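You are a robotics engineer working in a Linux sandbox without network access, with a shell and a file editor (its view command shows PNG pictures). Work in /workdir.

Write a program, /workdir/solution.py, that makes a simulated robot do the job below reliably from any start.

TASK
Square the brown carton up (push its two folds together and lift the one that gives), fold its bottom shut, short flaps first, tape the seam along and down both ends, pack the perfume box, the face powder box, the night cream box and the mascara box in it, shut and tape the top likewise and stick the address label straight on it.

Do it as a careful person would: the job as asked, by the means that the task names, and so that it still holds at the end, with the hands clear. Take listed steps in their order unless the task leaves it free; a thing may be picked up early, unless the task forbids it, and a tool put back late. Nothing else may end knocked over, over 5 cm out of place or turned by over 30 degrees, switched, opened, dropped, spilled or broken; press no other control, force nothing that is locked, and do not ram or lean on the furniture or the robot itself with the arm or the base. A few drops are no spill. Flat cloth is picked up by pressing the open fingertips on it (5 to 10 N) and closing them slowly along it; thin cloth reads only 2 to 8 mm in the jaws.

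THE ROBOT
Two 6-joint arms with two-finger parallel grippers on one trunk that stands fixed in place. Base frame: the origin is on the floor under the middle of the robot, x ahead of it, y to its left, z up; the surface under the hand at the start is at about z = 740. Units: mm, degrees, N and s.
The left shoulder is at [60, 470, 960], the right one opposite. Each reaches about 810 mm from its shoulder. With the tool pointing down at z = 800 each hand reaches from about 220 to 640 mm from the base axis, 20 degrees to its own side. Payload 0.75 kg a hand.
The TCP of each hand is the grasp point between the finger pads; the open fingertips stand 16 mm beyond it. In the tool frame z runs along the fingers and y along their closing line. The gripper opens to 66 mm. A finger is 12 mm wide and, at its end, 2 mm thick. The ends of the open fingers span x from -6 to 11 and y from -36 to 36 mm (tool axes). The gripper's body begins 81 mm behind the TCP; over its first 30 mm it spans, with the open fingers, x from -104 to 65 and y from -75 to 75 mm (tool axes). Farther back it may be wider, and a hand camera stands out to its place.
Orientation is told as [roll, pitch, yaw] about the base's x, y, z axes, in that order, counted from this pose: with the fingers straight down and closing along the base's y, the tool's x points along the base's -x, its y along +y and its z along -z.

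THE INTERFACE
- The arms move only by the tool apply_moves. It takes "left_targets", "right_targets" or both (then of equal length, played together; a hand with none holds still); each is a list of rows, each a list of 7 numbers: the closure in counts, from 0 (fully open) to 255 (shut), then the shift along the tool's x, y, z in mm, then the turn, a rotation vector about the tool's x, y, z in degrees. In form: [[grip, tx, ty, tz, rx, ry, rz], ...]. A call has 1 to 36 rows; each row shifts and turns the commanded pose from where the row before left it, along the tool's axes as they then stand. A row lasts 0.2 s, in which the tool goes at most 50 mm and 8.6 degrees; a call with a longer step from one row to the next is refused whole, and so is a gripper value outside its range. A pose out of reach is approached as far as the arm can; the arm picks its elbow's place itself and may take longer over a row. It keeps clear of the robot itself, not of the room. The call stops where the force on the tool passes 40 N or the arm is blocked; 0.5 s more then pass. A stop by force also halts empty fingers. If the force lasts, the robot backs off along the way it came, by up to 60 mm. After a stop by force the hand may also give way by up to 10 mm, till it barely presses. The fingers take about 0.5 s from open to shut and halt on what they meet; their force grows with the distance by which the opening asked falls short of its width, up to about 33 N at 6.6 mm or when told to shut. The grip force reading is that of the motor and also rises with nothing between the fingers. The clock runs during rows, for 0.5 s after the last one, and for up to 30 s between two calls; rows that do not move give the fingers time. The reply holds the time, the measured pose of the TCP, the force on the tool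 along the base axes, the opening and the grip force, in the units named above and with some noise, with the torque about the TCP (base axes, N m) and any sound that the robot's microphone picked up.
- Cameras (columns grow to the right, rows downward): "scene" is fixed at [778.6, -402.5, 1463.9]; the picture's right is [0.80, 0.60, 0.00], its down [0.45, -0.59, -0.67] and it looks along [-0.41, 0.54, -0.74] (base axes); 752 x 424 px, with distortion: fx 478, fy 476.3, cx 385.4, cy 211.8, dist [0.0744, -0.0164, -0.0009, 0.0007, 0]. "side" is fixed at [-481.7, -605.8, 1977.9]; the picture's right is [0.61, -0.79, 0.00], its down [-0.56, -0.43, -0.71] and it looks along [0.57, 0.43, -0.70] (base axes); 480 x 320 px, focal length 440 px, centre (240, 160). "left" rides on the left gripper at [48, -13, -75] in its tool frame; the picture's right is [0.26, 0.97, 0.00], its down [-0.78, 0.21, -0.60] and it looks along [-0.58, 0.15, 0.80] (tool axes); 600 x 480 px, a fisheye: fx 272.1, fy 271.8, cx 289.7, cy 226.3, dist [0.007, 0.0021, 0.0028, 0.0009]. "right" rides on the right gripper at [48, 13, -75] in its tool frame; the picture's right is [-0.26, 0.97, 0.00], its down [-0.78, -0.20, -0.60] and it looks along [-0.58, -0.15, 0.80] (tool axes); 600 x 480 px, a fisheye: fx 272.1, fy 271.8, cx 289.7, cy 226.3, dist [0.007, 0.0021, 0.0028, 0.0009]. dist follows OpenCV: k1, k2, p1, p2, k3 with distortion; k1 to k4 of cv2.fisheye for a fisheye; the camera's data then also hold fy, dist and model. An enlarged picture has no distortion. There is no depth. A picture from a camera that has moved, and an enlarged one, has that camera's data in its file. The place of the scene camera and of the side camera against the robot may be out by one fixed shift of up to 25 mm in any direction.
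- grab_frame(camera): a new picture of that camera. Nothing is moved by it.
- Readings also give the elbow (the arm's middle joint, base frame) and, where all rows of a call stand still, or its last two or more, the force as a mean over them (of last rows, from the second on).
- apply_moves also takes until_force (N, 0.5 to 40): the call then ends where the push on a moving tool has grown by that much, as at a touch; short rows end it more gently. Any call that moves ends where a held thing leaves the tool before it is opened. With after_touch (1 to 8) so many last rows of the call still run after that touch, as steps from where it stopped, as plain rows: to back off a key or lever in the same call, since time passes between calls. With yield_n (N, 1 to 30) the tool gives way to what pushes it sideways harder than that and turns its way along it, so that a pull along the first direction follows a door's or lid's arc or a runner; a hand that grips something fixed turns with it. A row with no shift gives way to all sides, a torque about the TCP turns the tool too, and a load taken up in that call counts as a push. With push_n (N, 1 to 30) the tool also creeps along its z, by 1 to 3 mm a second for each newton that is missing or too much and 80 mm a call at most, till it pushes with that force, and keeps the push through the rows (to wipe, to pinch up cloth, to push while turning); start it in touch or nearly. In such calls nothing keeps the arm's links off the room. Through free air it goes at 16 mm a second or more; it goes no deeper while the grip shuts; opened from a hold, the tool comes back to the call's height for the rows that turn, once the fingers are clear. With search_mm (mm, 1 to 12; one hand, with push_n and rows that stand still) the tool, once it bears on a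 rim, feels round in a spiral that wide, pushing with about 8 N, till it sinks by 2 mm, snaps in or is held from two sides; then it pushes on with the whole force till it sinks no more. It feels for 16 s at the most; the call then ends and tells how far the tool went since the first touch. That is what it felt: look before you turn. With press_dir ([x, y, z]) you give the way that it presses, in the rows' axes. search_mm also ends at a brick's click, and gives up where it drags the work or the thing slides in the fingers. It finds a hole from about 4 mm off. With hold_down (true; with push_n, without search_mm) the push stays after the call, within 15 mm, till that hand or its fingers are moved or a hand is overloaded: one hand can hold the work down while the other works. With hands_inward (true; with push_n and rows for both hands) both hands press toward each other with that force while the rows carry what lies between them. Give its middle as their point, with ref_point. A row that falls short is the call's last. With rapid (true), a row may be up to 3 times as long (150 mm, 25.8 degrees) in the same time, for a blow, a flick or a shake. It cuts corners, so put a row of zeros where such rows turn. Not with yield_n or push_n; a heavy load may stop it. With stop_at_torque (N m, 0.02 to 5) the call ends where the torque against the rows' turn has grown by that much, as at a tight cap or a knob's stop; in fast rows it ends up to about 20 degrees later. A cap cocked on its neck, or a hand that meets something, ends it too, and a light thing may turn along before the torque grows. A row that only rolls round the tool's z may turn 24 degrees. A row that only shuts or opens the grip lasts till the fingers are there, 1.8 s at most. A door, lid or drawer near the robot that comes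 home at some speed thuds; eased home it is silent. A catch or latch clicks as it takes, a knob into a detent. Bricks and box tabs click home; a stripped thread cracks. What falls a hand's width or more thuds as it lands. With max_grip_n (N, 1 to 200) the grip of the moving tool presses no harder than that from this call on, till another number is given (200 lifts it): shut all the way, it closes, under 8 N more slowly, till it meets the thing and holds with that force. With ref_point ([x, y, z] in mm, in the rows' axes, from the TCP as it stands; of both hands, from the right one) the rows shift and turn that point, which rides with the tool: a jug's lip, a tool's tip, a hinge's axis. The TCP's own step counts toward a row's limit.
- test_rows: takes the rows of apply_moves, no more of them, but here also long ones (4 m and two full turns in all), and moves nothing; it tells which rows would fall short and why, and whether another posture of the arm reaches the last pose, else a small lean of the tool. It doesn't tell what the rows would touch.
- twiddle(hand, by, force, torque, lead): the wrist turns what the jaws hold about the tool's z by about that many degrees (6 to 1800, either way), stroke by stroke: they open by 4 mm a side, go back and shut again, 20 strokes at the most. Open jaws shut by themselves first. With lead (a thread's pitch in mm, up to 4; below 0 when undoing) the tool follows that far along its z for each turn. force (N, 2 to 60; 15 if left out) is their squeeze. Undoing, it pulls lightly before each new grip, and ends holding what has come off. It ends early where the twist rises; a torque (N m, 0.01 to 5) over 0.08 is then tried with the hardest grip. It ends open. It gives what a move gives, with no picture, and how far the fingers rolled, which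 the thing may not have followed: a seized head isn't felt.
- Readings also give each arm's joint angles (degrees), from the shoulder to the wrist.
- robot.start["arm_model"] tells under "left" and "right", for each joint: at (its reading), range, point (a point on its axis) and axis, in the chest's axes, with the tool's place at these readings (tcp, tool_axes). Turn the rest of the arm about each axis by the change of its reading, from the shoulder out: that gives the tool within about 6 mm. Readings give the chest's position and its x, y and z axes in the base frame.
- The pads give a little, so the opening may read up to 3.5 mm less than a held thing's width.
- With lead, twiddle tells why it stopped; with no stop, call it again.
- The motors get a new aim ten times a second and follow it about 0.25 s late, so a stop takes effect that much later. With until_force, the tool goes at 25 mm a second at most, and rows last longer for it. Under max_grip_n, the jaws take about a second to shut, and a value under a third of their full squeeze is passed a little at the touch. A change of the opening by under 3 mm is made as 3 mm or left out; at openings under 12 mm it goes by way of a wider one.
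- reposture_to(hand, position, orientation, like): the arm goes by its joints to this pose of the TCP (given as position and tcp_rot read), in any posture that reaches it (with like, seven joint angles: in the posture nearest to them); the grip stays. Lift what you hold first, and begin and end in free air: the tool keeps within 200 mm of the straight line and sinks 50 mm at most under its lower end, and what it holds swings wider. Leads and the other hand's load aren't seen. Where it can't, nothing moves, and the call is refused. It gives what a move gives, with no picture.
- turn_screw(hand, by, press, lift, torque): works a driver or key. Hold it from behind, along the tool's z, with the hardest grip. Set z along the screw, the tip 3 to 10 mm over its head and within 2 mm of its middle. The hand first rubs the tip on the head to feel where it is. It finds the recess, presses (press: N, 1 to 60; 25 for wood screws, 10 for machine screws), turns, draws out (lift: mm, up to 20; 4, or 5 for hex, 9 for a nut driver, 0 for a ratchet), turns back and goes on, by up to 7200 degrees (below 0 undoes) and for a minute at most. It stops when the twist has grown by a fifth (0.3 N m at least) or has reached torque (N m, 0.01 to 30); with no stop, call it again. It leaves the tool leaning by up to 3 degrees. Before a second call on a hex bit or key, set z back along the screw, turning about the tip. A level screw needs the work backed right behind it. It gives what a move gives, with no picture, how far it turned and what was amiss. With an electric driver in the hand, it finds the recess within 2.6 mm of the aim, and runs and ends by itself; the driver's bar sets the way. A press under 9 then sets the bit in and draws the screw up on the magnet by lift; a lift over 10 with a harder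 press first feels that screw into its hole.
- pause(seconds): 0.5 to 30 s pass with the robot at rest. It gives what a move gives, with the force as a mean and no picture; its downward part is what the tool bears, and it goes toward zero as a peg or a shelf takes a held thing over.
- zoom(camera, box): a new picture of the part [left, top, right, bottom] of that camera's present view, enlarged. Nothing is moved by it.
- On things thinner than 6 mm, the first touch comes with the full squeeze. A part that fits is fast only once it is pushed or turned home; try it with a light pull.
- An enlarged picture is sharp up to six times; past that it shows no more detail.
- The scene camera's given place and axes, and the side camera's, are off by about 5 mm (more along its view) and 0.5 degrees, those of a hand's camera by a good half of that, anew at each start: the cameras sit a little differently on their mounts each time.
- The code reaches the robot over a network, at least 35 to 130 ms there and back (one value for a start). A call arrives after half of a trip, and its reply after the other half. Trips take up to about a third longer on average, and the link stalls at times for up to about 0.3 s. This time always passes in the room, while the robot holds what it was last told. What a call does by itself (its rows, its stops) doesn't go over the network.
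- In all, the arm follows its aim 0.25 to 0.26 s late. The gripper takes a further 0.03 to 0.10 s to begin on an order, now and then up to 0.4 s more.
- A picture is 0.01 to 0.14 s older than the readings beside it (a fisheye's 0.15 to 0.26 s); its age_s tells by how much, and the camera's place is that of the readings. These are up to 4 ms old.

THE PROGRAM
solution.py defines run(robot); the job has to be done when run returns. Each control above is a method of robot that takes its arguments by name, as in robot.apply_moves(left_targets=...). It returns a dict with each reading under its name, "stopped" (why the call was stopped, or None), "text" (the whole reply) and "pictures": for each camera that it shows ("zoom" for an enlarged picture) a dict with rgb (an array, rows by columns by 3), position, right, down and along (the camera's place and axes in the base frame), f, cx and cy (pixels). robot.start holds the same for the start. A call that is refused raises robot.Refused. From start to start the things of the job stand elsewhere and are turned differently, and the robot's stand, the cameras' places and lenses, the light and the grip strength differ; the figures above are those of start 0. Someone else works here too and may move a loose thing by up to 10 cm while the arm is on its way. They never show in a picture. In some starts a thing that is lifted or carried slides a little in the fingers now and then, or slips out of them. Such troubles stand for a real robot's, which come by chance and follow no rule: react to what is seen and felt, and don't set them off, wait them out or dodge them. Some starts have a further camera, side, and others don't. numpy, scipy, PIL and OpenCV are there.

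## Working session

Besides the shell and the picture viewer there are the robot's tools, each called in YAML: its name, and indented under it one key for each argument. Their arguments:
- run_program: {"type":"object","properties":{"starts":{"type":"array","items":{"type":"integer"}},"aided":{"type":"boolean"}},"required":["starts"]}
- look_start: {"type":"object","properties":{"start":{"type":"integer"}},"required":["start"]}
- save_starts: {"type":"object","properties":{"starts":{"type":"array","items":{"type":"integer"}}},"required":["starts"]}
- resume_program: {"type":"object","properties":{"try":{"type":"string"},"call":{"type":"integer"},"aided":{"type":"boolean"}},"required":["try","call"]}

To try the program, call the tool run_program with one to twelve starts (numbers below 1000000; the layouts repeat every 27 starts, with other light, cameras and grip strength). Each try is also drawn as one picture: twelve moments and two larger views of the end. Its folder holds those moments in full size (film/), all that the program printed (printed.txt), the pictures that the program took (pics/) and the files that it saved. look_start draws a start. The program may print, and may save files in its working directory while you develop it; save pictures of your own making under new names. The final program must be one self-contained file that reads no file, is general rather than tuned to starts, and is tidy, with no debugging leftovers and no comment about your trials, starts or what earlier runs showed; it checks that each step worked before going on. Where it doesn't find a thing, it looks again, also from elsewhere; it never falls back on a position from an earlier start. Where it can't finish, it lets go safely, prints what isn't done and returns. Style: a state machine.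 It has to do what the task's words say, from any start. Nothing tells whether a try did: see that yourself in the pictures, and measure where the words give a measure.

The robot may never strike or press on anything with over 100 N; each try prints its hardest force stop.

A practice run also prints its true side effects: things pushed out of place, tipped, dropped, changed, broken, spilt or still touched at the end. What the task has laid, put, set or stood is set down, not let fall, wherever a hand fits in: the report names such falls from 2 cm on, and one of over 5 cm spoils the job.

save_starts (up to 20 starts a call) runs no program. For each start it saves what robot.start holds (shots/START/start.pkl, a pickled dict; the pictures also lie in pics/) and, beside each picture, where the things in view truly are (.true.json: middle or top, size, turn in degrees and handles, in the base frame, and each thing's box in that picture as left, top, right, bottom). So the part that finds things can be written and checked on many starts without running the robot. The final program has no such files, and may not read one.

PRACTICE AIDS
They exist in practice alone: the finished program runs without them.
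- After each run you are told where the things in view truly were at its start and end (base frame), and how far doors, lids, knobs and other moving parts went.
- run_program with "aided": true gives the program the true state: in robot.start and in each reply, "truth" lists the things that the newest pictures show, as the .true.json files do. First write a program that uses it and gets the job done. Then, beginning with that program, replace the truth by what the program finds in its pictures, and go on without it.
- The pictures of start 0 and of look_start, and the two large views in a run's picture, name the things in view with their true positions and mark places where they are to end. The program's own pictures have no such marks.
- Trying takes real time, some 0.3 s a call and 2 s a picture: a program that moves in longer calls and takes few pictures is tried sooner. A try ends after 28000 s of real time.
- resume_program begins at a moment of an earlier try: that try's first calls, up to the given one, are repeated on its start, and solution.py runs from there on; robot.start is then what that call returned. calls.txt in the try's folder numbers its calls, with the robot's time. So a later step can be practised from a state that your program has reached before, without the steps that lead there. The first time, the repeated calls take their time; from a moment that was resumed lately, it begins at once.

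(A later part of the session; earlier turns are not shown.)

View /workdir/v/a.png

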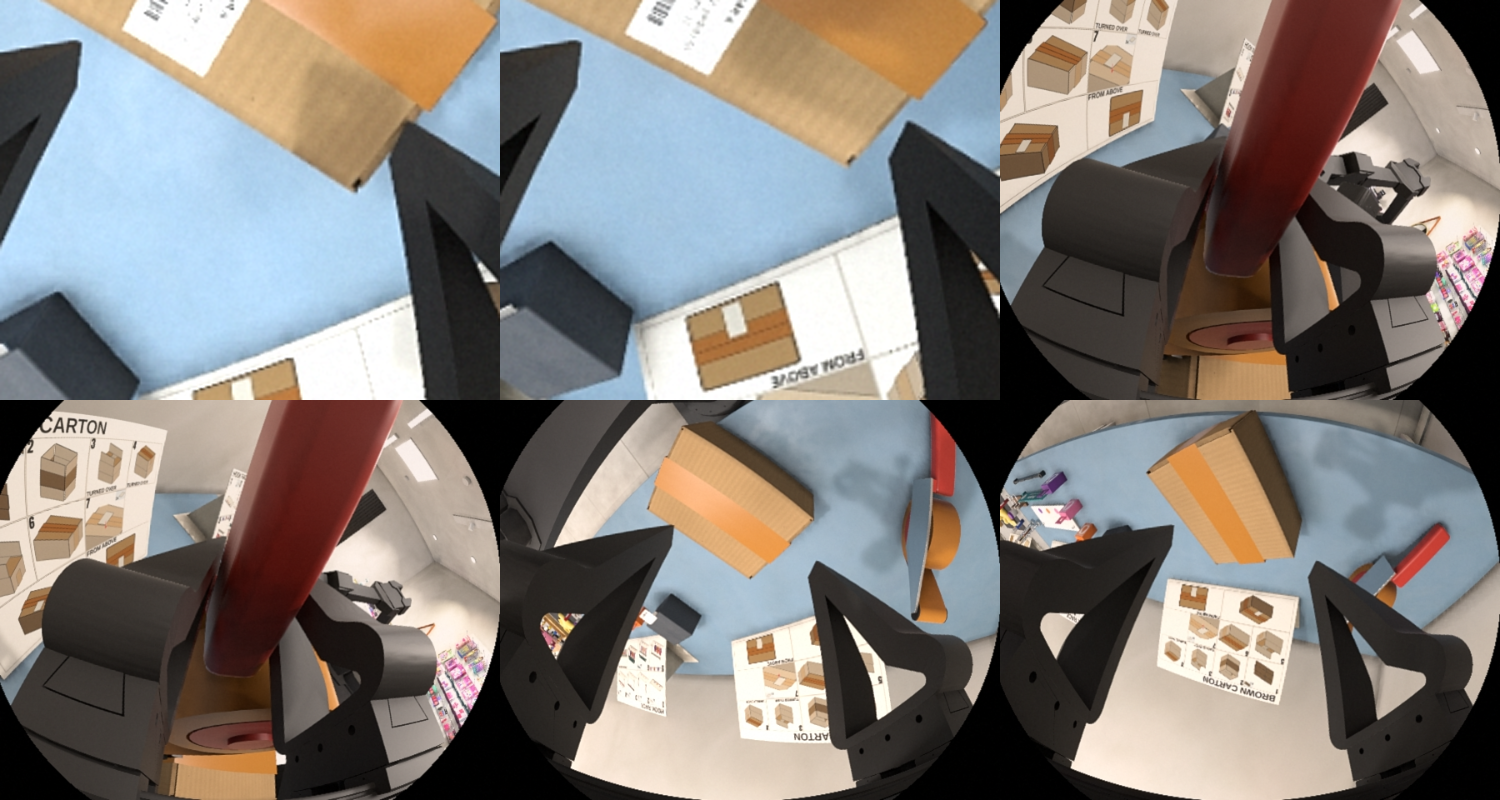

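```bash
cd /workdir; python3 - <<'E'
import glob,cv2,numpy as np
def P(run): return [f for n,f in sorted((int(f.split('/')[-1].split('_')[0]),f) for f in glob.glob('runs/%s/pics/*.png'%run))]
a=P('126_start147')[-2:]+P('126_start142')[-1:]
ims=[cv2.resize(cv2.imread(f)[60:220,180:340],(440,440),interpolation=cv2.INTER_CUBIC) for f in a]
cv2.imwrite('v/a.png',np.hstack(ims))
E
grep -h "L end" runs/12[1-5]*/printed.txt | sed 's/.*on carton., array//; s/dev.*\] *\[.*\]//' | cut -c1-130; sed -n 78,212p dev/p_5ways.py
```

```text
([ -4. , -33.1,  47.6]), 'yaw -88.7', 'tilt', 0, [60.0, 40.0, 0.0], [834.0, 835.0])  snap
([ -0.3, -30.5,  47.6]), 'yaw -84.5', 'tilt', 0, [60.0, 40.0, 0.0], [835.0, 835.0]) 
([ -0.3, -30.5,  47.6]), 'yaw -84.5', 'tilt', 0, [60.0, 40.0, 0.0], [835.0, 835.0]) 
([ -0.3, -30.5,  47.6]), 'yaw -84.5', 'tilt', 0, [60.0, 40.0, 0.0], [835.0, 835.0]) 
([ -0.3, -30.5,  47.6]), 'yaw -84.5', 'tilt', 0, [60.0, 40.0, 0.0], [835.0, 835.0]) 
([ -1.5, -30. ,  47.6]), 'yaw -87.0', 'tilt', 0, [60.0, 40.0, 0.0], [834.0, 835.0])  snap
([ -1.9, -30. ,  47.6]), 'yaw -87.4', 'tilt', 0, [60.0, 40.0, 0.0], [835.0, 835.0])  snap
([  3.2, -38.9,  47.6]), 'yaw -90.6', 'tilt', 0, [60.0, 40.0, 0.0], [835.0, 835.0])  snap
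([ -3.6, -33.9,  47.6]), 'yaw -89.6', 'tilt', 0, [60.0, 40.0, 0.0], [835.0, 835.0]) 
([  0.8, -34.3,  47.6]), 'yaw -90.0', 'tilt', 0, [60.0, 40.0, 0.0], [835.0, 835.0])  snap
([ -2.4, -32.3,  47.6]), 'yaw -89.3', 'tilt', 0, [60.0, 40.0, 0.0], [835.0, 835.0]) 
([ -1.6, -30. ,  47.6]), 'yaw -88.3', 'tilt', 0, [60.0, 40.0, 0.0], [835.0, 835.0])  snap
([ -4.7, -35.3,  47.6]), 'yaw -89.3', 'tilt', 0, [60.0, 40.0, 0.0], [835.0, 835.0])  snap
([  0.1, -38.9,  47.6]), 'yaw -89.9', 'tilt', 0, [60.0, 40.0, 0.0], [835.0, 835.0]) 
([ -0.8, -32.1,  47.6]), 'yaw -90.1', 'tilt', 0, [60.0, 40.0, 0.0], [835.0, 835.0])  snap
([  1.4, -31.6,  47.6]), 'yaw -90.4', 'tilt', 0, [60.0, 40.0, 0.0], [835.0, 835.0])  snap
([ -9.2, -36.6,  47.6]), 'yaw -89.9', 'tilt', 0, [60.0, 40.0, 0.0], [835.0, 835.0]) 
([ -3.9, -32.1,  47.6]), 'yaw -88.6', 'tilt', 0, [60.0, 40.0, 0.0], [835.0, 835.0]) 
    return [pose.back(d) for d in backs] + [pose]


def drag_offset(arm, start, end):
    return vec(-26, 97, 0) if arm.side > 0 else -100 * rot(bearing(arm, (start + end) / 2) * EZ) @ EX


def dragging(arm, start, end, offset, lean):
    """A fingertip on the flat carton, this far off its middle at half way, as that goes from one place to another."""
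    middle = lying((start + end) / 2, TABLE + 10)
    spot = middle.p + offset
    n = int(max(np.linalg.norm((end - start)[:2]) / 12, abs(end[2] - start[2]) / 6)) + 1
    return [touch(lying(x, TABLE + 10) @ (middle.inv() @ spot), leaning(bearing(arm, spot), lean))
            for x in [start] + stepped([start, end], n)]


def drag_slack(arm, start, end):
    return min(map(arm.slack, dragging(arm, start, end, drag_offset(arm, start, end), 13))) - 10


FOLD_JAWS = 12.0      # with one finger on the table, the other then meets the right fold at its hinge
FOLD_TIPS = vec(CORNER, (4, FOLD_JAWS / 2 + 2, 16))
SQUARING = [(2, 16, 0, 23, 35), (8, 16, 0, 23, 35), (16, 15, 0.5, 23, 35), (30, 13.5, 2, 27, 35), (45, 10.5, 3.5, 38, 36),
            (60, 8, 4, 40, 39), (75, 6, 4.5, 40, 42), (90, 4, 5.5, 42, 44), (104, 2.5, 7, 45, 46)]
"""Shear, push along and down, lean of the left and of the right hand."""
OVERBENDING = [(104, 2, 7, 0), (120, 1, 7, 0), (137, 0, 6, 0), (137, 0, 6, 0), (118, 0, 2, 0), (100, 0, 0, 10), (90, 0, 0, 40)]
"""Shear, push along and down, and how far the finger is off the carton."""


def squaring(key, rests=(4.3, 9.2), folds=(170, -170)):
    """Both hands at the flat carton, as the right one lifts its fold; they began at these heights and places."""
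    shear, _, _, lean_left, lean_right = key
    lifted = (rot(-shear * EX) - rot(-2 * EX)) @ vec(0, -WIDTH, 0)
    return (touch((0, folds[0], rests[0] + 10 * (sind(lean_left) - sind(23))), leaning(-90, lean_left), -EZ, FOLD_TIPS[0]),
            touch((0, folds[1], rests[1]) + lifted, leaning(90, lean_right), -EX, FOLD_TIPS[1]))


def overbending(key, fold=170):
    """The left hand on the upper wall of the lying carton, whose left fold is at this place."""
    shear, _, _, off = key
    return touch((0, fold - 150 - WIDTH * cosd(shear), 8 + WIDTH * sind(shear) + off), leaning(-90, 32), tip=vec(10, 0, 16))


def round_the_top(fold=170):
    """The left hand from its fold to above the upper wall."""
    below = [touch((0, fold + y, z), leaning(-90, 45), tip=CORNER) for y, z in ((12, 16), (52, 100), (60, 170))]
    return below + [overbending((104, 0, 0, 25), fold)]


def flap_frame(which, angle):
    """An upper flap in the carton's frame: x along its hinge, y inward, z from the hinge to the free edge."""
    turn = rot(90 * which * EZ)
    return Pose(turn @ vec(0, -(WIDTH, LENGTH)[which % 2] / 2, (LONG_HINGE, SHORT_HINGE)[which % 2]), turn @ rot(-angle * EX))


def flap_grip(which, angle, along=-70.0, lean=50.0, reach=50.0):
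    """The tool's pose with a long flap between its fingers."""
    return flap_frame(which, angle) @ Pose((along, -1.7, reach), tool_axes(leaning(0, lean), -EZ))


CREASED, SPRUNG = 33.0, 14.0      # a short flap is first bent this far, and springs back to here
TRAPPING, AJAR = 65.0, 32.0      # a long flap keeps both short ones level at this angle, and springs back to here
HALF_OPEN = 47.0      # a flap that has been folded down springs back to here


def creasing(which, angle, shear=90.0):
    """The left hand on a short flap, leaning from its own side."""
    side = 1 if which == NEAR else -1
    return flap_grip(which, angle, 10 * side, 13 * side, 56).turned((shear - 90) * EZ, flap_frame(which, 0).p)


def on_flap(which, angle, along, reach, off):
    """A point off an upper flap's outer face."""
    return flap_frame(which, angle) @ vec(along, -CARD - off, reach)


def into_flap(which, angle, newtons):
    return newtons * flap_frame(which, angle).R[:, 1]


FOLDING = [(CREASED, 5), (50, 4.5), (68, 3.5), (90, 2.5), (104, 2.5), (92, 1.5)]      # a short flap's angle and the push it takes


def held_wall(shear):
    """From the middle of the sheared carton to where it would be if it were square, its right wall staying put."""
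    return Pose(WIDTH / 2 * (EY - vec(cosd(shear), sind(shear), 0)))


def lifting_grip(angle=0.0, lean=45.0):
    """The right hand on the flap by which it stands the carton up."""
    return flap_grip(RIGHT, angle, -35, lean, 56)


def lifting(arm, place, shear, angle=0.0):
    """That grip on the lying carton and the way to it, at a lean that keeps the wrist ahead of the trunk."""
    middle = lying_middle(lying(place), shear)
    for lean in (45, 53, 61):
        grip = held_wall(shear) @ lifting_grip(angle, lean)
        before = (middle @ grip).shifted(43 * middle.R[:, 2])
        if before.back(arm.lengths[2]).p[0] > 130:
            break
    return grip, from_above(before, 50) + from_above(middle @ grip, 130)[::-1]


def on_far_flap(angle, off=0.0, back=0.0):
    """The left hand, open along the seam, with its far finger on the far flap; it may be moved back along the seam."""
    point = on_flap(FAR, angle, 15, 52, off)
    return touch(point - (back + 33 + 2 * sind(min(angle, 90))) * EX, leaning(-90, 8), -EY)


def on_near_flap(angle, off=0.0):
    point = on_flap(NEAR, angle, -15, np.interp(angle, (50, 90), (52, 43)), off + 3.5)
    return touch(point, leaning(0, 50))


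def on_left_flap(angle, off=0.0):
    """The left hand, shut, on the left flap or beside it; a flap that leans out meets the fingers with its edge."""
    point = on_flap(LEFT, angle, 20, 52, 2 - min(angle, 0) / 5)
    return touch(point + off * EY, leaning(-115, 38))


def straddling(angle=90.0, along=50.0):
    """The right hand, open, as it pushes the right flap down and lands with a finger on each long flap."""
    point = on_flap(RIGHT, angle, along, 52, 0)
    return touch(point + 18 * EY, leaning(58, 48))


def beside_seam():
    """The right hand, open, on the right flap and out of the gun's way."""
    return touch((10, -59, LID), leaning(84, 58))


def tongs(arm, off=0.0, along=-57.0):
    """A hand, half open, with both fingertips on a long wall; at this corner it stays higher than the feeder as the carton tips."""
    return touch((along, arm.side * (WIDTH / 2 + CARD + off), 33), -arm.side * EY)
```

View /workdir/v/a.png

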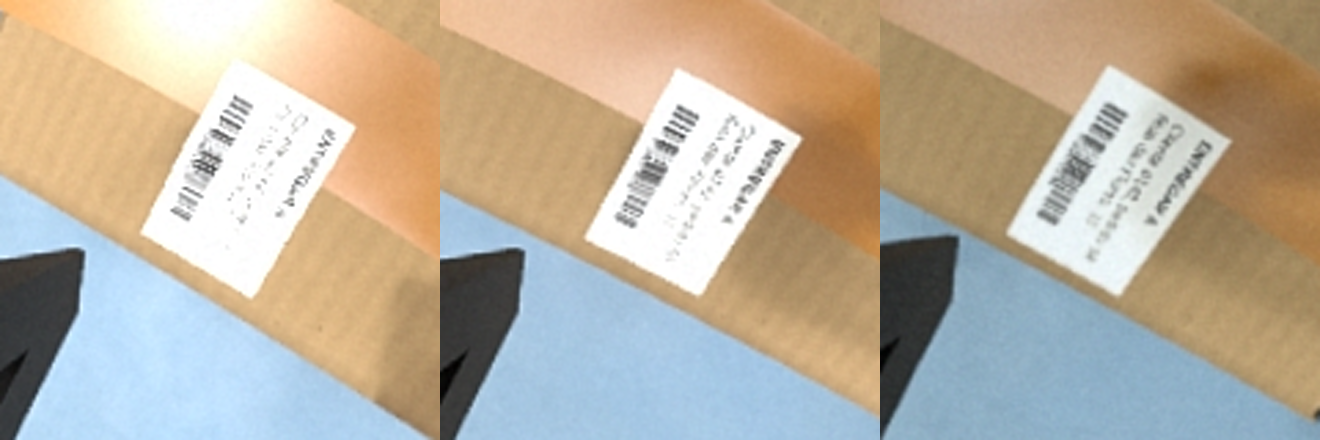

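```bash
cd /workdir; ls; wc -l dev/core.py dev/p_*.py; cat dev/final.sh dev/mk.sh dev/std.txt
```

```text
__pycache__
dev
pics
runs
shots
solution.py
start0
v
   426 dev/core.py
    26 dev/p_1cam.py
   196 dev/p_2room.py
   241 dev/p_3see.py
   286 dev/p_4scout.py
   311 dev/p_5ways.py
   190 dev/p_5yplan.py
   950 dev/p_6job.py
  2626 total
#!/bin/bash
# builds the clean solution.py
cd /workdir; cat dev/core.py $(ls dev/p_*.py) | grep -v "# DEV" | sed 's/; self.share = best\[0\]//' > solution.py; python3 -m py_compile solution.py; cp solution.py dev/final_latest.txt
#!/bin/bash
# mk.sh < experiment : builds solution.py from the parts, the harness and stdin
cd /workdir; cat dev/core.py $(ls dev/p_*.py 2>/dev/null) dev/harness.py - > solution.py; python3 -m py_compile solution.py
def before(j): j.troubles.clear()
def after(j):
    global END
    if j.troubles.total()>3: END=j.state
    if j.state=='back_off': tell()
```

```bash
cd /workdir; sed -n 1,520p dev/p_6job.py
```

```text
# ---------------------------------------------------------------- the job

TRIES = 5      # of one state
BACK_TO = {"find_things": "survey", "clear": "search_box", "square": "drag", "hold_short_flaps": "fold_short_flaps",
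           "trap_short_flaps": "fold_short_flaps", "fold_long_flaps": "press_left_flap", "shut_lid": "press_left_flap",
           "start_tape": "put_gun_back", "run_tape": "put_gun_back", "check_tape": "press_left_flap", "pack": "search_box",
           "lay_label": "take_label"}
"""Where the job is taken up again after a state has failed, if not at that state."""


class Job:
    """The state machine: each state does one step, checks it and names the next state."""

    def __init__(self, robot):
        self.rig = Rig(robot)
        self.left, self.right = self.rig.arms
        self.room = Room(self.rig)
        self.scout = Scout(self.rig, self.room)
        self.state = self.again = "survey"
        self.troubles, self.strokes = Counter(), 0
        self.holding, self.taken = dict.fromkeys(self.rig.arms), {}
        self.boxes, self.sought, self.piles = {}, None, Counter()
        self.to_do = ["square the carton up", "shut and tape its bottom", *["pack the " + name for name in PACKING],
                      "shut and tape its top", "stick the label straight on it"]

    def advance(self):
        state = self.state
        self.room.leeway = 4 + 4 * self.troubles[state]
        try:
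            self.state = getattr(self, state)()
        except (Trouble, self.rig.robot.Refused) as why:
            print("%s: %s" % (state, why))
            self.troubles[state] += 1
            if state != "back_off":
                self.again = BACK_TO.get(state, state) if self.troubles[state] < TRIES else "give_up"
            self.state = "back_off" if self.troubles["back_off"] + self.troubles["give_up"] < 2 * TRIES else "done"

    def tick(self, step):
        self.to_do = [other for other in self.to_do if other != step]
        self.troubles.clear()

    def back_off(self):
        """After a step that failed, put a box or the carton back and get the hands off the work, unless they are needed."""
        for arm in self.rig.arms:
            name, held = self.holding[arm], arm.grip == SHUT and arm.width > 0.8
            if name == "gun" and held:
                self.rig.move(arm, arm.pose.shifted(max(TABLE + 330 - arm.pose.p[2], 0) * EZ), step=15)
            elif name in self.taken and held:
                self.put_back(arm)
            elif name not in ("lid", "label"):
                if name in self.boxes:
                    self.note_box(self.boxes[name].at(place_of(arm.pose)))
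                elif name:
                    self.room.blocks[name] = self.taken[name][1]
                self.holding[arm], self.room.carried[arm], arm.load = None, np.zeros((0, 4)), NO_LOAD
                if arm.pose.p[2] < TABLE + 260:
                    if arm.grip > 200:
                        self.rig.set_grip({arm: opening(arm.width + 14)})
                    ways = [way for way in (arm.pose.back(35), arm.pose.back(35).shifted(40 * EZ)) if arm.slack(way) > 3]
                    self.rig.move(arm, arm.goal, *ways, step=15)
        return self.again

    def put_back(self, arm):
        """Set what the hand holds down where it was taken."""
        name = self.holding[arm]
        hand, thing = self.taken[name]
        self.room.enter(arm, [from_above(hand, 50)], None, tuple(self.room.blocks)[1:])
        self.rig.move(arm, hand, step=6)
        self.let_go(arm, arm.width + 14, hand.back(45))
        self.room.blocks[name] = thing

    def give_up(self):
        """Put the gun back, let go of the lid and get both hands clear."""
        self.put_gun_back()
        self.holding[self.right] = None
        self.back_off()
        return "finish"

    def finish(self):
        self.scout.park(*self.rig.arms)
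        return "done"

    def take_up(self, arm, name, hand, height):
        """Lift the thing that the hand has gripped at this pose."""
        thing = self.room.blocks.pop(name)
        self.holding[arm], self.taken[name] = name, (hand, thing)
        self.room.carried[arm] = placed(hand.inv(), thinned(balls_of(getattr(thing, "blocks", [thing])), 18))
        self.rig.move(arm, hand.shifted(height * EZ), step=15)

    def let_go(self, arm, width, *ways, step=15):
        self.rig.set_grip({arm: opening(width)})
        self.holding[arm], self.room.carried[arm] = None, np.zeros((0, 4))
        self.rig.move(arm, *ways, step=step)

    # ---- finding out where things are

    def survey(self):
        self.room.blocks.update(things=Block(Pose((700, 0, TABLE)), (1000, 3000, 200)),
                                poster=Block(Pose((880, 0, 900)), (400, 3000, 400)), wall=wall_beyond(620))
        round_carton, beside = self.scout.survey()
        self.flat, shares = calibrate(self.rig.arms, round_carton)
        print("flat", self.flat, shares.min())  # DEV
        for arm in self.rig.arms:
            arm.q_goal = arm.q + arm.offset
            if sum(s.arm is arm and share > 0.6 for s, share in zip(round_carton, shares)) < 6:
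                raise Trouble("the pictures of the flat carton do not agree")
        self.sights = round_carton + beside
        for s in self.sights:
            s.place()
        return "find_things"

    def find_things(self):
        sights, blocks = self.sights, self.room.blocks
        edge, end = table_ends(sights)
        area = vec(edge + 8, end - 1080), vec(520, 1070)

        def sure(name, found, least):
            print(name, getattr(found[0], "place", found[0]), round(found[1], 2))  # DEV
            if found[1] < least:
                raise Trouble("the %s is not to be seen" % name)
            return found[0]

        self.gun = self.gun_home = lying(sure("tape gun", find_gun(sights, area), 0.3), GUN_Z)
        self.label = sure("label", find_label(sights, area), 0.25)
        known = {"carton": flat_carton(lying(self.flat)), "gun": gun_blocks(self.gun), "feeder": feeder_blocks(self.label)}
        for name in BOXES:
            self.boxes[name] = sure(name, Box(name).found(sights, sum(known.values(), []), area), 0.4)
            known[name] = [self.boxes[name]]
        del blocks["things"], blocks["poster"]
        blocks.update(clutter=Clutter(sights, sum(known.values(), []), edge, end), gun=Group(known["gun"]),
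                      feeder=Group(known["feeder"]), wall=wall_beyond(end))
        self.plan = Plan(self.rig, self.room, edge, self.flat, self.gun)
        blocks.update(self.boxes, carton=Group(known["carton"]))
        self.sights = []
        return "clear"

    def note_box(self, box):
        self.boxes[box.name] = self.room.blocks[box.name] = box

    @property
    def lies_flat(self):
        return "square the carton up" in self.to_do

    def search_box(self):
        """Look for the box last handled, round where it was and then all over the table; it may have fallen on its side."""
        blocks, name = self.room.blocks, self.sought
        last, then = self.boxes[name].foot.p, "clear" if self.lies_flat else "pack"
        others = [box for box in self.boxes.values() if box.name != name] + blocks["gun"].blocks + blocks["feeder"].blocks
        others.append(blocks["clutter"])
        levels = [(TABLE, others + blocks["carton"].blocks)] + [(ON_FLAT, others)] * self.lies_flat
        blocks[name] = Block(Pose(last), (260, 260, 100))
        near = [last], (last[:2] - 170, vec(340, 340))
        all_over = [(x, y, TABLE) for y in (-220, 50, 300, 500) for x in (400, 560)], (vec(self.plan.edge, -400), vec(480, 1080))
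        sights = [] if self.lies_flat else self.scout.look_round([self.left], self.carton.p, ((15, 110),))
        if sights and self.note_packed(name, *sights):
            return then
        for targets, area in (near, all_over):
            for target in targets:
                arm = self.left if target[1] > 30 else self.right
                with suppress(Trouble):
                    sights += self.scout.look_round([arm], target, ((10, 150), (35, 100), (35, -150)), 280)
            if not sights:
                continue
            finds = [Box(name, z=z, tipped=tipped).found(sights, taken, area) for z, taken in levels for tipped in (False, True)]
            print("   search", name, *["%s %.2f" % (b.place.round(), s) for b, s in finds])  # DEV
            finds = [(box, share) for box, share in finds if box.z == TABLE or blocks["carton"].distance(box.foot.p) < 10]
            box, share = max(finds, key=lambda find: find[1] - 0.05 * find[0].tipped)
            if share > 0.42:
                self.note_box(box)
                return then
        raise Trouble("the %s is not to be seen" % name)

    def measure_carton(self, sights, shape, guess, spread):
        """Fit the carton's shape to the pictures, and keep clear of it from now on."""
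        x, share, error = fit(sights, shape, guess, spread, "card", (16, 10, 6, 3))
        print("   carton", x, round(share, 2), error)  # DEV
        if share < 0.75:
            x, share, error = fit(sights, shape, search_carton(sights, shape, guess), spread, "card", (16, 10, 6, 3))
            print("   carton searched", x, round(share, 2), error)  # DEV
        if share < 0.6 or error[:3].max() > 3:
            raise Trouble("the carton is not as it should be")
        self.room.blocks["carton"] = Group(shape(x))
        return x

    # ---- handling the boxes

    def reach_box(self, arm, box, paths, grip):
        """Go to the beginning of the best of these paths at a box and measure that anew; returns the path's number and the box."""
        but = (box.name, "table", "carton") if self.lies_flat else (box.name, "table")
        rank = self.room.enter(arm, [[box.foot @ pose for pose in path] for path in paths], grip, but)
        seen, share = box.fitted([self.scout.shot(arm)])
        print("   box", box.name, seen.place - box.place, round(share, 2))  # DEV
        if share < 0.45:
            raise Trouble("the %s is not where it was" % box.name)
        self.note_box(seen)
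        return rank, seen

    def take_box(self, arm, box, grips):
        """Pick a box up with the best of these grips; returns that one's number."""
        rank, box = self.reach_box(arm, box, [head_on(grip, 90) for grip in grips], opening(box.jaws))
        hand = box.foot @ grips[rank]
        self.rig.settle({arm: hand.back(38)})
        self.rig.move(arm, hand, step=10)
        self.rig.set_grip({arm: SHUT}, 12)
        self.check_held(arm, box)
        self.take_up(arm, box.name, hand, 50)
        return rank

    @staticmethod
    def check_held(arm, box):
        if not -6 < arm.width - box.size[1] < 3:
            raise Trouble("the %s is not in the %s hand" % (box.name, arm.name))

    def set_box(self, arm, box, grip, height=45.0):
        """Set the held box down so that it is this one."""
        hand = box.foot @ grip
        self.room.enter(arm, [from_above(hand, height)], None)
        self.rig.settle({arm: hand.shifted(0.25 * height * EZ)}, 2.0)
        self.rig.move(arm, hand.shifted(-EZ), step=5)
        self.check_held(arm, box)
        self.let_go(arm, box.size[1] + 14, hand.back(25), hand.back(25).shifted((height - 15) * EZ))
        self.note_box(box)
        self.troubles.clear()

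    def relay_place(self, box, grip):
        """Where on the flat carton the right hand can set a box so that the left one reaches it."""
        places = [place_of(lying(self.flat) @ lying((x, y, 0), 0)) * (1, 1, 0) + (0, 0, 90) for x in (-70, 0, 70) for y in range(-125, 126, 25)]
        return max((box.at(place, ON_FLAT) for place in places),
                   key=lambda b: min(self.right.slack(b.foot @ grip), self.left.slack(b.foot @ spun(box_grip(b, 30), 180))))

    def turn_box(self, arm, box, paths):
        """Push a box round that lies too far off, or too near something, to be gripped as it is."""
        rank, box = self.reach_box(arm, box, paths, SHUT)
        self.pushed = [b for p, b in Plan.tried if p is paths[rank]][0]; print("   pushed to", self.pushed.place)  # DEV
        above, *hands = [box.foot @ pose for pose in paths[rank]]
        self.rig.settle({arm: above.shifted(-20 * EZ)})
        self.rig.move(arm, *hands, step=6)

    def fetch(self, box):
        """Take a box one step toward a place where it can wait: turn it, hand it over or set it there; returns the next state."""
        left, right, self.sought = self.left, self.right, box.name
        room = {arm: self.plan.grip_room(arm, box) for arm in (left, right)}
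        arm = left if room[left] > min(room[right], 6) else right
        if room[arm] < 0:
            arm = left if box.place[1] > 0 else right
        self.scout.park(right if arm is left else left)
        pushes = self.plan.pushes(arm, box) if room[arm] < 0 else []
        if pushes:
            self.count_stroke("the %s does not turn" % box.name)
            self.turn_box(arm, box, pushes)
            return "search_box"
        facing = bearing(arm, box.place) - box.place[2]
        ways = list(product(box_grips(box), sorted(box.turns, key=lambda turn: abs(wrap(turn - facing)))))
        if arm is right:
            ways = [(grip, turn) for grip, turn in ways if arm.slack(self.relay_place(box, grip).foot @ grip) > 15]
        grip, _ = ways[self.take_box(arm, box, [spun(*way) for way in ways])]
        self.set_box(arm, self.plan.waiting_place(box, grip) if arm is left else self.relay_place(box, grip), grip)
        return self.state

    def count_stroke(self, or_else):
        """Keep a step that is repeated till it has worked from going on for ever."""
        self.strokes += 1
        if self.strokes % 14 == 0:
            raise Trouble(or_else)

    def clear(self):
        """Move the boxes that are in the way or out of the left hand's reach."""
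        for box in sorted(self.boxes.values(), key=lambda box: (-box.z, -box.place[1])):
            if box.z > TABLE or min(self.plan.waiting_room(box)) < 3:
                return self.fetch(box)
        self.strokes = 0
        return "drag"

    # ---- squaring the carton up

    def drag(self):
        """Slide the flat carton to where there is room to square it."""
        sights = self.scout.look_round(self.rig.arms, (*self.flat[:2], TABLE), [(25, 110)], 320)
        place = max((find_flat(s) for s in sights), key=lambda found: found[2])[0]
        self.flat = self.measure_carton(sights, lambda x: flat_carton(lying(x)), turn_to_slit(sights, place), (10, 10, 5))
        stops = [end for _, end in self.plan.drag_legs(self.flat)]
        self.count_stroke("the flat carton does not follow the fingers")
        if np.abs((stops[-1] - self.flat) * (1, 1, 3)).max() < 3 + self.strokes:
            self.strokes = 0
            return "square"
        self.stroke(self.flat, next((stop for stop in stops if np.abs((stop - self.flat) * (1, 1, 3)).max() > 18), stops[-1]))
        return "drag"

    def stroke(self, start, end):
        """Press two fingertips on the flat carton and move it; a single one can only shift it."""
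        rig, tracks = self.rig, {}
        offsets = {arm: drag_offset(arm, start, end) for arm in rig.arms}
        slack = {arm: drag_slack(arm, start, end) for arm in rig.arms}
        if min(slack.values()) < -1:
            offsets, end = {max(slack, key=slack.get): np.zeros(3)}, vec(*end[:2], start[2])
        for arm, offset in offsets.items():
            options = [dragging(arm, start, end, offset, lean) for lean in (13, 3)]
            tracks[arm] = options[self.room.enter(arm, [from_above(t[0], 40) + t[1:] for t in options], SHUT)]
        rig.move_all({arm: [track[0].shifted(4 * EZ)] for arm, track in tracks.items()}, 12)
        rig.play({arm: track[:1] * 3 + track[1:] + track[-1:] for arm, track in tracks.items()},
                 pushes={arm: [(-newtons * EZ, TIP) for newtons in (2, 4, 5)]
                         + [(5 * (unit(b.p - a.p) - EZ), TIP) for a, b in zip(track, track[1:])]
                         for arm, track in tracks.items()})
        print("   stroke", start, end, *[(arm.pose.p - track[-1].p, arm.force) for arm, track in tracks.items()])  # DEV
        self.flat, self.room.blocks["carton"] = end, Group(flat_carton(lying(end)))
        rig.move_all({arm: [track[-1].shifted(d * EZ) for d in (4, 40)] for arm, track in tracks.items()}, 15)

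    def square(self):
        """Push the carton's folds together and lift the right one, till its walls have been past square."""
        rig, frame, left, right = self.rig, lying(self.flat), self.left, self.right
        tips = dict(zip(rig.arms, FOLD_TIPS))
        harder = 1.3 if self.troubles["square"] else 1.0

        def hands(key=SQUARING[0], **where):
            return {arm: frame @ pose for arm, pose in zip(rig.arms, squaring(key, **where))}

        def tips_at(axis):
            return vec([(frame.inv() @ arm.pose @ tips[arm])[axis] for arm in rig.arms])

        def press(keys, least=0.0, **where):
            forces = {left: [(0, -max(harder * key[1], least), -3) for key in keys],
                      right: [(0, harder * key[1], -key[2]) for key in keys]}
            rig.play({arm: [hands(key, **where)[arm] for key in keys] for arm in rig.arms},
                     pushes={arm: [(frame.R @ force, tips[arm]) for force in forces[arm]] for arm in rig.arms})

        slack, outside = (2, 0, *SQUARING[0][2:]), hands(folds=(177, -176))
        for arm, width in ((left, 0), (right, FOLD_JAWS)):
            self.room.enter(arm, [from_above(outside[arm]) + [hands(key)[arm] for key in SQUARING]], opening(width))
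        rig.settle({arm: pose.shifted(14 * EZ) for arm, pose in outside.items()}, 1.5)
        rig.play({arm: sample(arm.goal, [pose] * 3, 4) for arm, pose in outside.items()},
                 pushes={arm: (-6 * EZ, tips[arm]) for arm in rig.arms})
        where = dict(rests=tips_at(2), folds=tips_at(1)[1] + vec(342, 0))
        if np.any(where["rests"] > (8, 13)):
            raise Trouble("a finger has landed on the carton")
        for newtons in (3, 5, 7, 9, 11, 13):
            rig.move(left, hands(**where)[left], step=2, push=(frame.R @ (0, -newtons, -3), CORNER))
            if np.ptp(tips_at(1)) < 345:
                break
        press(stepped([slack, SQUARING[0]], 8), newtons + 1, **where)
        print("   met", newtons, where, tips_at(1), tips_at(2))  # DEV
        if np.ptp(tips_at(1)) < 330:
            raise Trouble("a finger has slipped off its fold")
        where["folds"] = tips_at(1)
        press(stepped(SQUARING[:3], 6) + SQUARING[2:3], **where)
        print("   16", np.hypot(np.ptp(tips_at(1)), np.ptp(tips_at(2))) - np.ptp(where["folds"]), tips_at(2))  # DEV
        press(stepped(SQUARING[2:4], 6) + SQUARING[3:4], **where)
        closer = np.ptp(where["folds"]) - np.hypot(np.ptp(tips_at(1)), np.ptp(tips_at(2)))
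        print("   closer", closer, tips_at(2))  # DEV
        if not 5 < closer < 24:
            press(stepped([SQUARING[3], SQUARING[0], slack], 8), **where)
            raise Trouble("the carton did not give")
        press(stepped(SQUARING[3:], 5) + SQUARING[-1:], **where)
        print("   top", tips_at(1), tips_at(2))  # DEV
        self.overbend(frame, where["folds"][0])
        return "stand_up"

    def overbend(self, frame, fold):
        """Let the left hand take the carton over from above and press it far past square, so that it springs back to it."""
        rig, left, right = self.rig, self.left, self.right

        def press(keys):
            rig.play({left: [frame @ overbending(key, fold) for key in keys]},
                     pushes={left: [(frame.R @ (0, along, -down), TIP) for _, along, down, _ in keys]})

        rig.move(left, *[frame @ pose for pose in round_the_top(fold)], step=15)
        press(stepped([(104, 0, 0, 25), (104, 0, 0, 0), OVERBENDING[0]], 4))
        rig.move(right, right.goal.back(15), right.goal.back(60), step=10)
        tell("R off")  # DEV
        press(stepped(OVERBENDING[:4], 5))
        print("   over", frame.inv() @ left.pose @ vec(10, 0, 16))  # DEV
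        press(stepped(OVERBENDING[3:], 5))
        self.room.blocks["carton"] = Group(flat_carton(frame, 86))

    def stand_up(self):
        """Take the carton by its upper bottom flap and stand it on its top flaps."""
        rig, right = self.rig, self.right
        sights = self.scout.look_round(rig.arms, lying(self.flat) @ vec(0, 70, 70), [(30, 110), (50, 170, 30)], 320)
        x = self.measure_carton(sights, lambda x: carton_blocks(lying_middle(lying(x), x[3]), x[3], (x[4], 0, 0, 0)),
                                (*self.flat, 85, 0), (12, 12, 6, 15, 3))
        self.flat, shear = x[:3], x[3]
        if shear < 20:
            self.count_stroke("the carton springs back flat")
            return "drag"
        if shear < 70:
            raise Trouble("the carton has not stayed square")
        grip, path = lifting(right, self.flat, shear, x[4])
        self.room.enter(right, [path], opening(36), ("carton", "table", "deck"))
        _, before, hand, _ = path
        rig.settle({right: before})
        rig.move(right, hand, step=10)
        rig.set_grip({right: SHUT})
        self.check_flap(right)
        self.take_up(right, "carton", hand, 130)
        self.carton = lying(self.plan.station, TABLE + ON_FLAPS)
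        stood = self.carton @ grip
        self.room.enter(right, [from_above(stood, 90)], None)
        self.check_flap(right)
        tell('hanging')  # DEV
        rig.move(right, stood, step=8)
        self.let_go(right, 24, stood.shifted(50 * EZ))
        self.room.blocks["carton"] = Group(carton_blocks(self.carton))
        self.stance, self.shear, self.flaps = Pose(ON_FLAPS * EZ), shear, np.zeros(4)
        self.tick("square the carton up")
        return "crease_flaps"

    @staticmethod
    def check_flap(arm):
        print("   flap", arm.width)  # DEV
        if not 0.8 < arm.width < 7:
            raise Trouble("the flap is not in the %s hand" % arm.name)

    # ---- shutting the carton

    @property
    def turned(self):
        """Whether the carton has been turned over, so that its top flaps are the open ones."""
        return self.stance.p[2] < ON_FLAPS

    def see_carton(self, arms, views=((30, 110), (55, 170, 30)), down=()):
        """Measure where the carton is and how its flaps stand, some of which should be down; returns the pictures."""
        down = np.isin(ALL_FLAPS, down)
        sights = self.scout.look_round(arms, self.carton @ (30 * EZ), views, 330)
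        x = self.measure_carton(sights, lambda x: carton_blocks(lying(x) @ self.stance, x[3], x[4:], [90 * self.turned] * 4),
                                (*place_of(self.carton @ self.stance.inv()), self.shear, *np.where(down, 90, self.flaps)),
                                (10, 10, 5, 3, *np.where(down, 3, 12)))
        self.carton, self.shear, self.flaps = lying(x) @ self.stance, x[3], np.where(down, self.flaps, x[4:])
        check_carton(self)  # DEV
        if np.any(x[4:][down] < 80):
            raise Trouble("the flaps are not down")
        return sights

    def press(self, rows):
        """Play rows of a pose and a push of the fingertips, both in the carton's frame."""
        self.rig.play({arm: [self.carton @ pose for pose, _ in steps] for arm, steps in rows.items()},
                      pushes={arm: [(self.carton.R @ force, TIP) for _, force in steps] for arm, steps in rows.items()})

    def enter(self, arm, poses, grip):
        """Go to the first of these poses of the carton's frame, so that the arm can follow them all."""
        self.room.enter(arm, [[self.carton @ pose for pose in poses]], grip)

    def enter_any(self, arm, path, choices, grip):
        """The same for the path of the first choice that suits the arm; returns that choice."""
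        return choices[self.room.enter(arm, [[self.carton @ pose for pose in path(choice)] for choice in choices], grip)]

    def move(self, arm, *poses, **options):
        self.rig.move(arm, *[self.carton @ pose for pose in poses], **options)

    def push_flap(self, arm, hand, which, start, end, newtons):
        """Push a flap on, with as much force as it takes, while the other hand's grip bears the sideways push; returns the force."""
        holder = self.right if arm is self.left else self.left
        angles = [*np.linspace(start, end, int(abs(end - start) / 9) + 2), end]
        for leg in zip(angles, angles[1:]):
            tips = [self.carton @ hand(angle) for angle in np.linspace(*leg, 3)[1:]]
            way = self.carton.R @ into_flap(which, leg[1], 1.0)
            self.rig.play({arm: tips, holder: [holder.goal]},
                          pushes={arm: (newtons * way, TIP), holder: (newtons * way * (-1, -1, 0), holder.goal.inv() @ tips[-1] @ TIP)})
            behind = arm.goal @ TIP - arm.pose @ TIP + (holder.pose.p - holder.goal.p) * (1, 1, 0)
            print(" %d:%.1f(%d,%d)" % (leg[1], newtons, (arm.goal @ TIP - arm.pose @ TIP) @ way, (holder.pose.p - holder.goal.p) @ way), end="")  # DEV
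            newtons = np.clip(newtons + behind @ way / 6, -14, 14)
        return newtons

    @staticmethod
    def check_arrived(or_else, *arms):
        if any(arm.pose.gap(arm.goal)[0] > 14 for arm in arms):
            raise Trouble(or_else)

    def note_flaps(self, *angles):
        self.flaps = vec(angles)
        self.room.blocks["carton"] = Group(carton_blocks(self.carton, self.shear, angles, [90 * self.turned] * 4))

    def crease_flaps(self):
        """Bend each short flap between the fingers; a push on them as they are would shear the carton flat."""
        rig, left = self.rig, self.left
        self.see_carton(rig.arms)
        for which in (NEAR, FAR):
            if self.flaps[which] > SPRUNG - 5:
                continue
            angles = np.r_[np.linspace(self.flaps[which], CREASED, 9), np.linspace(CREASED, SPRUNG, 4)]
            grips = [creasing(which, angle, self.shear) for angle in angles]
            self.enter(left, [grips[0].back(55), *grips, grips[-1].back(55)], opening(40))
            self.move(left, grips[0], step=10)
            rig.set_grip({left: SHUT})
            self.check_flap(left)
            self.carton = lying(self.plan.station, self.carton.p[2]) @ Pose(6 * EX * (not self.turned))      # folding draws the empty one back
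            self.move(left, grips[0], step=5, turn=2)
            self.press({left: [(grip, -2 * EZ) for grip in grips]})
            report(self, "creased")  # DEV
            self.let_go(left, 26, self.carton @ grips[-1].back(55))
            self.note_flaps(*np.where(np.arange(4) == which, SPRUNG, self.flaps))
        return "fold_short_flaps"

    def fold_short_flaps(self):
        """Fold both short flaps at once."""
        rig, left, right = self.rig, self.left, self.right
        self.see_carton(rig.arms)
        self.carton, self.shear = self.carton @ Pose(R=rot((self.shear - 90) / 2 * EZ)), 90.0
        hands = {left: (FAR, on_far_flap, OPEN), right: (NEAR, on_near_flap, SHUT)}
        keys = {}
        for arm, (which, hand, grip) in hands.items():
            start = self.flaps[which]
            self.enter(arm, from_above(hand(start, 22), 45) + [hand(a) for a in (start, 50, 105)], grip)
            self.move(arm, hand(start, 22), step=15)
            keys[arm] = [(start, 8, 0), (start, 0, 0), *[(max(a, start), 0, n) for a, n in FOLDING]]
        rig.settle({arm: self.carton @ hand(self.flaps[which], 8) for arm, (which, hand, _) in hands.items()}, 1.5)
        self.press({arm: [(hand(angle, off), into_flap(which, angle, newtons)) for angle, off, newtons in stepped(keys[arm], 4)]
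                    for arm, (which, hand, _) in hands.items()})
        report(self, "short")  # DEV
        self.flaps[[FAR, NEAR]] = HALF_OPEN
        return "hold_short_flaps"

    def hold_short_flaps(self):
        """Slide the left hand along till it has a finger on each short flap, which frees the right one."""
        left, right, back = self.left, self.right, 0.0
        holding = [(on_near_flap(100), vec(1, 0, -3.5))]

        def overlaps():
            edges = flap_edges(self.scout.shot(left), Pose(left.pose @ TIP, self.carton.R))
            print("   edges", edges)  # DEV
```

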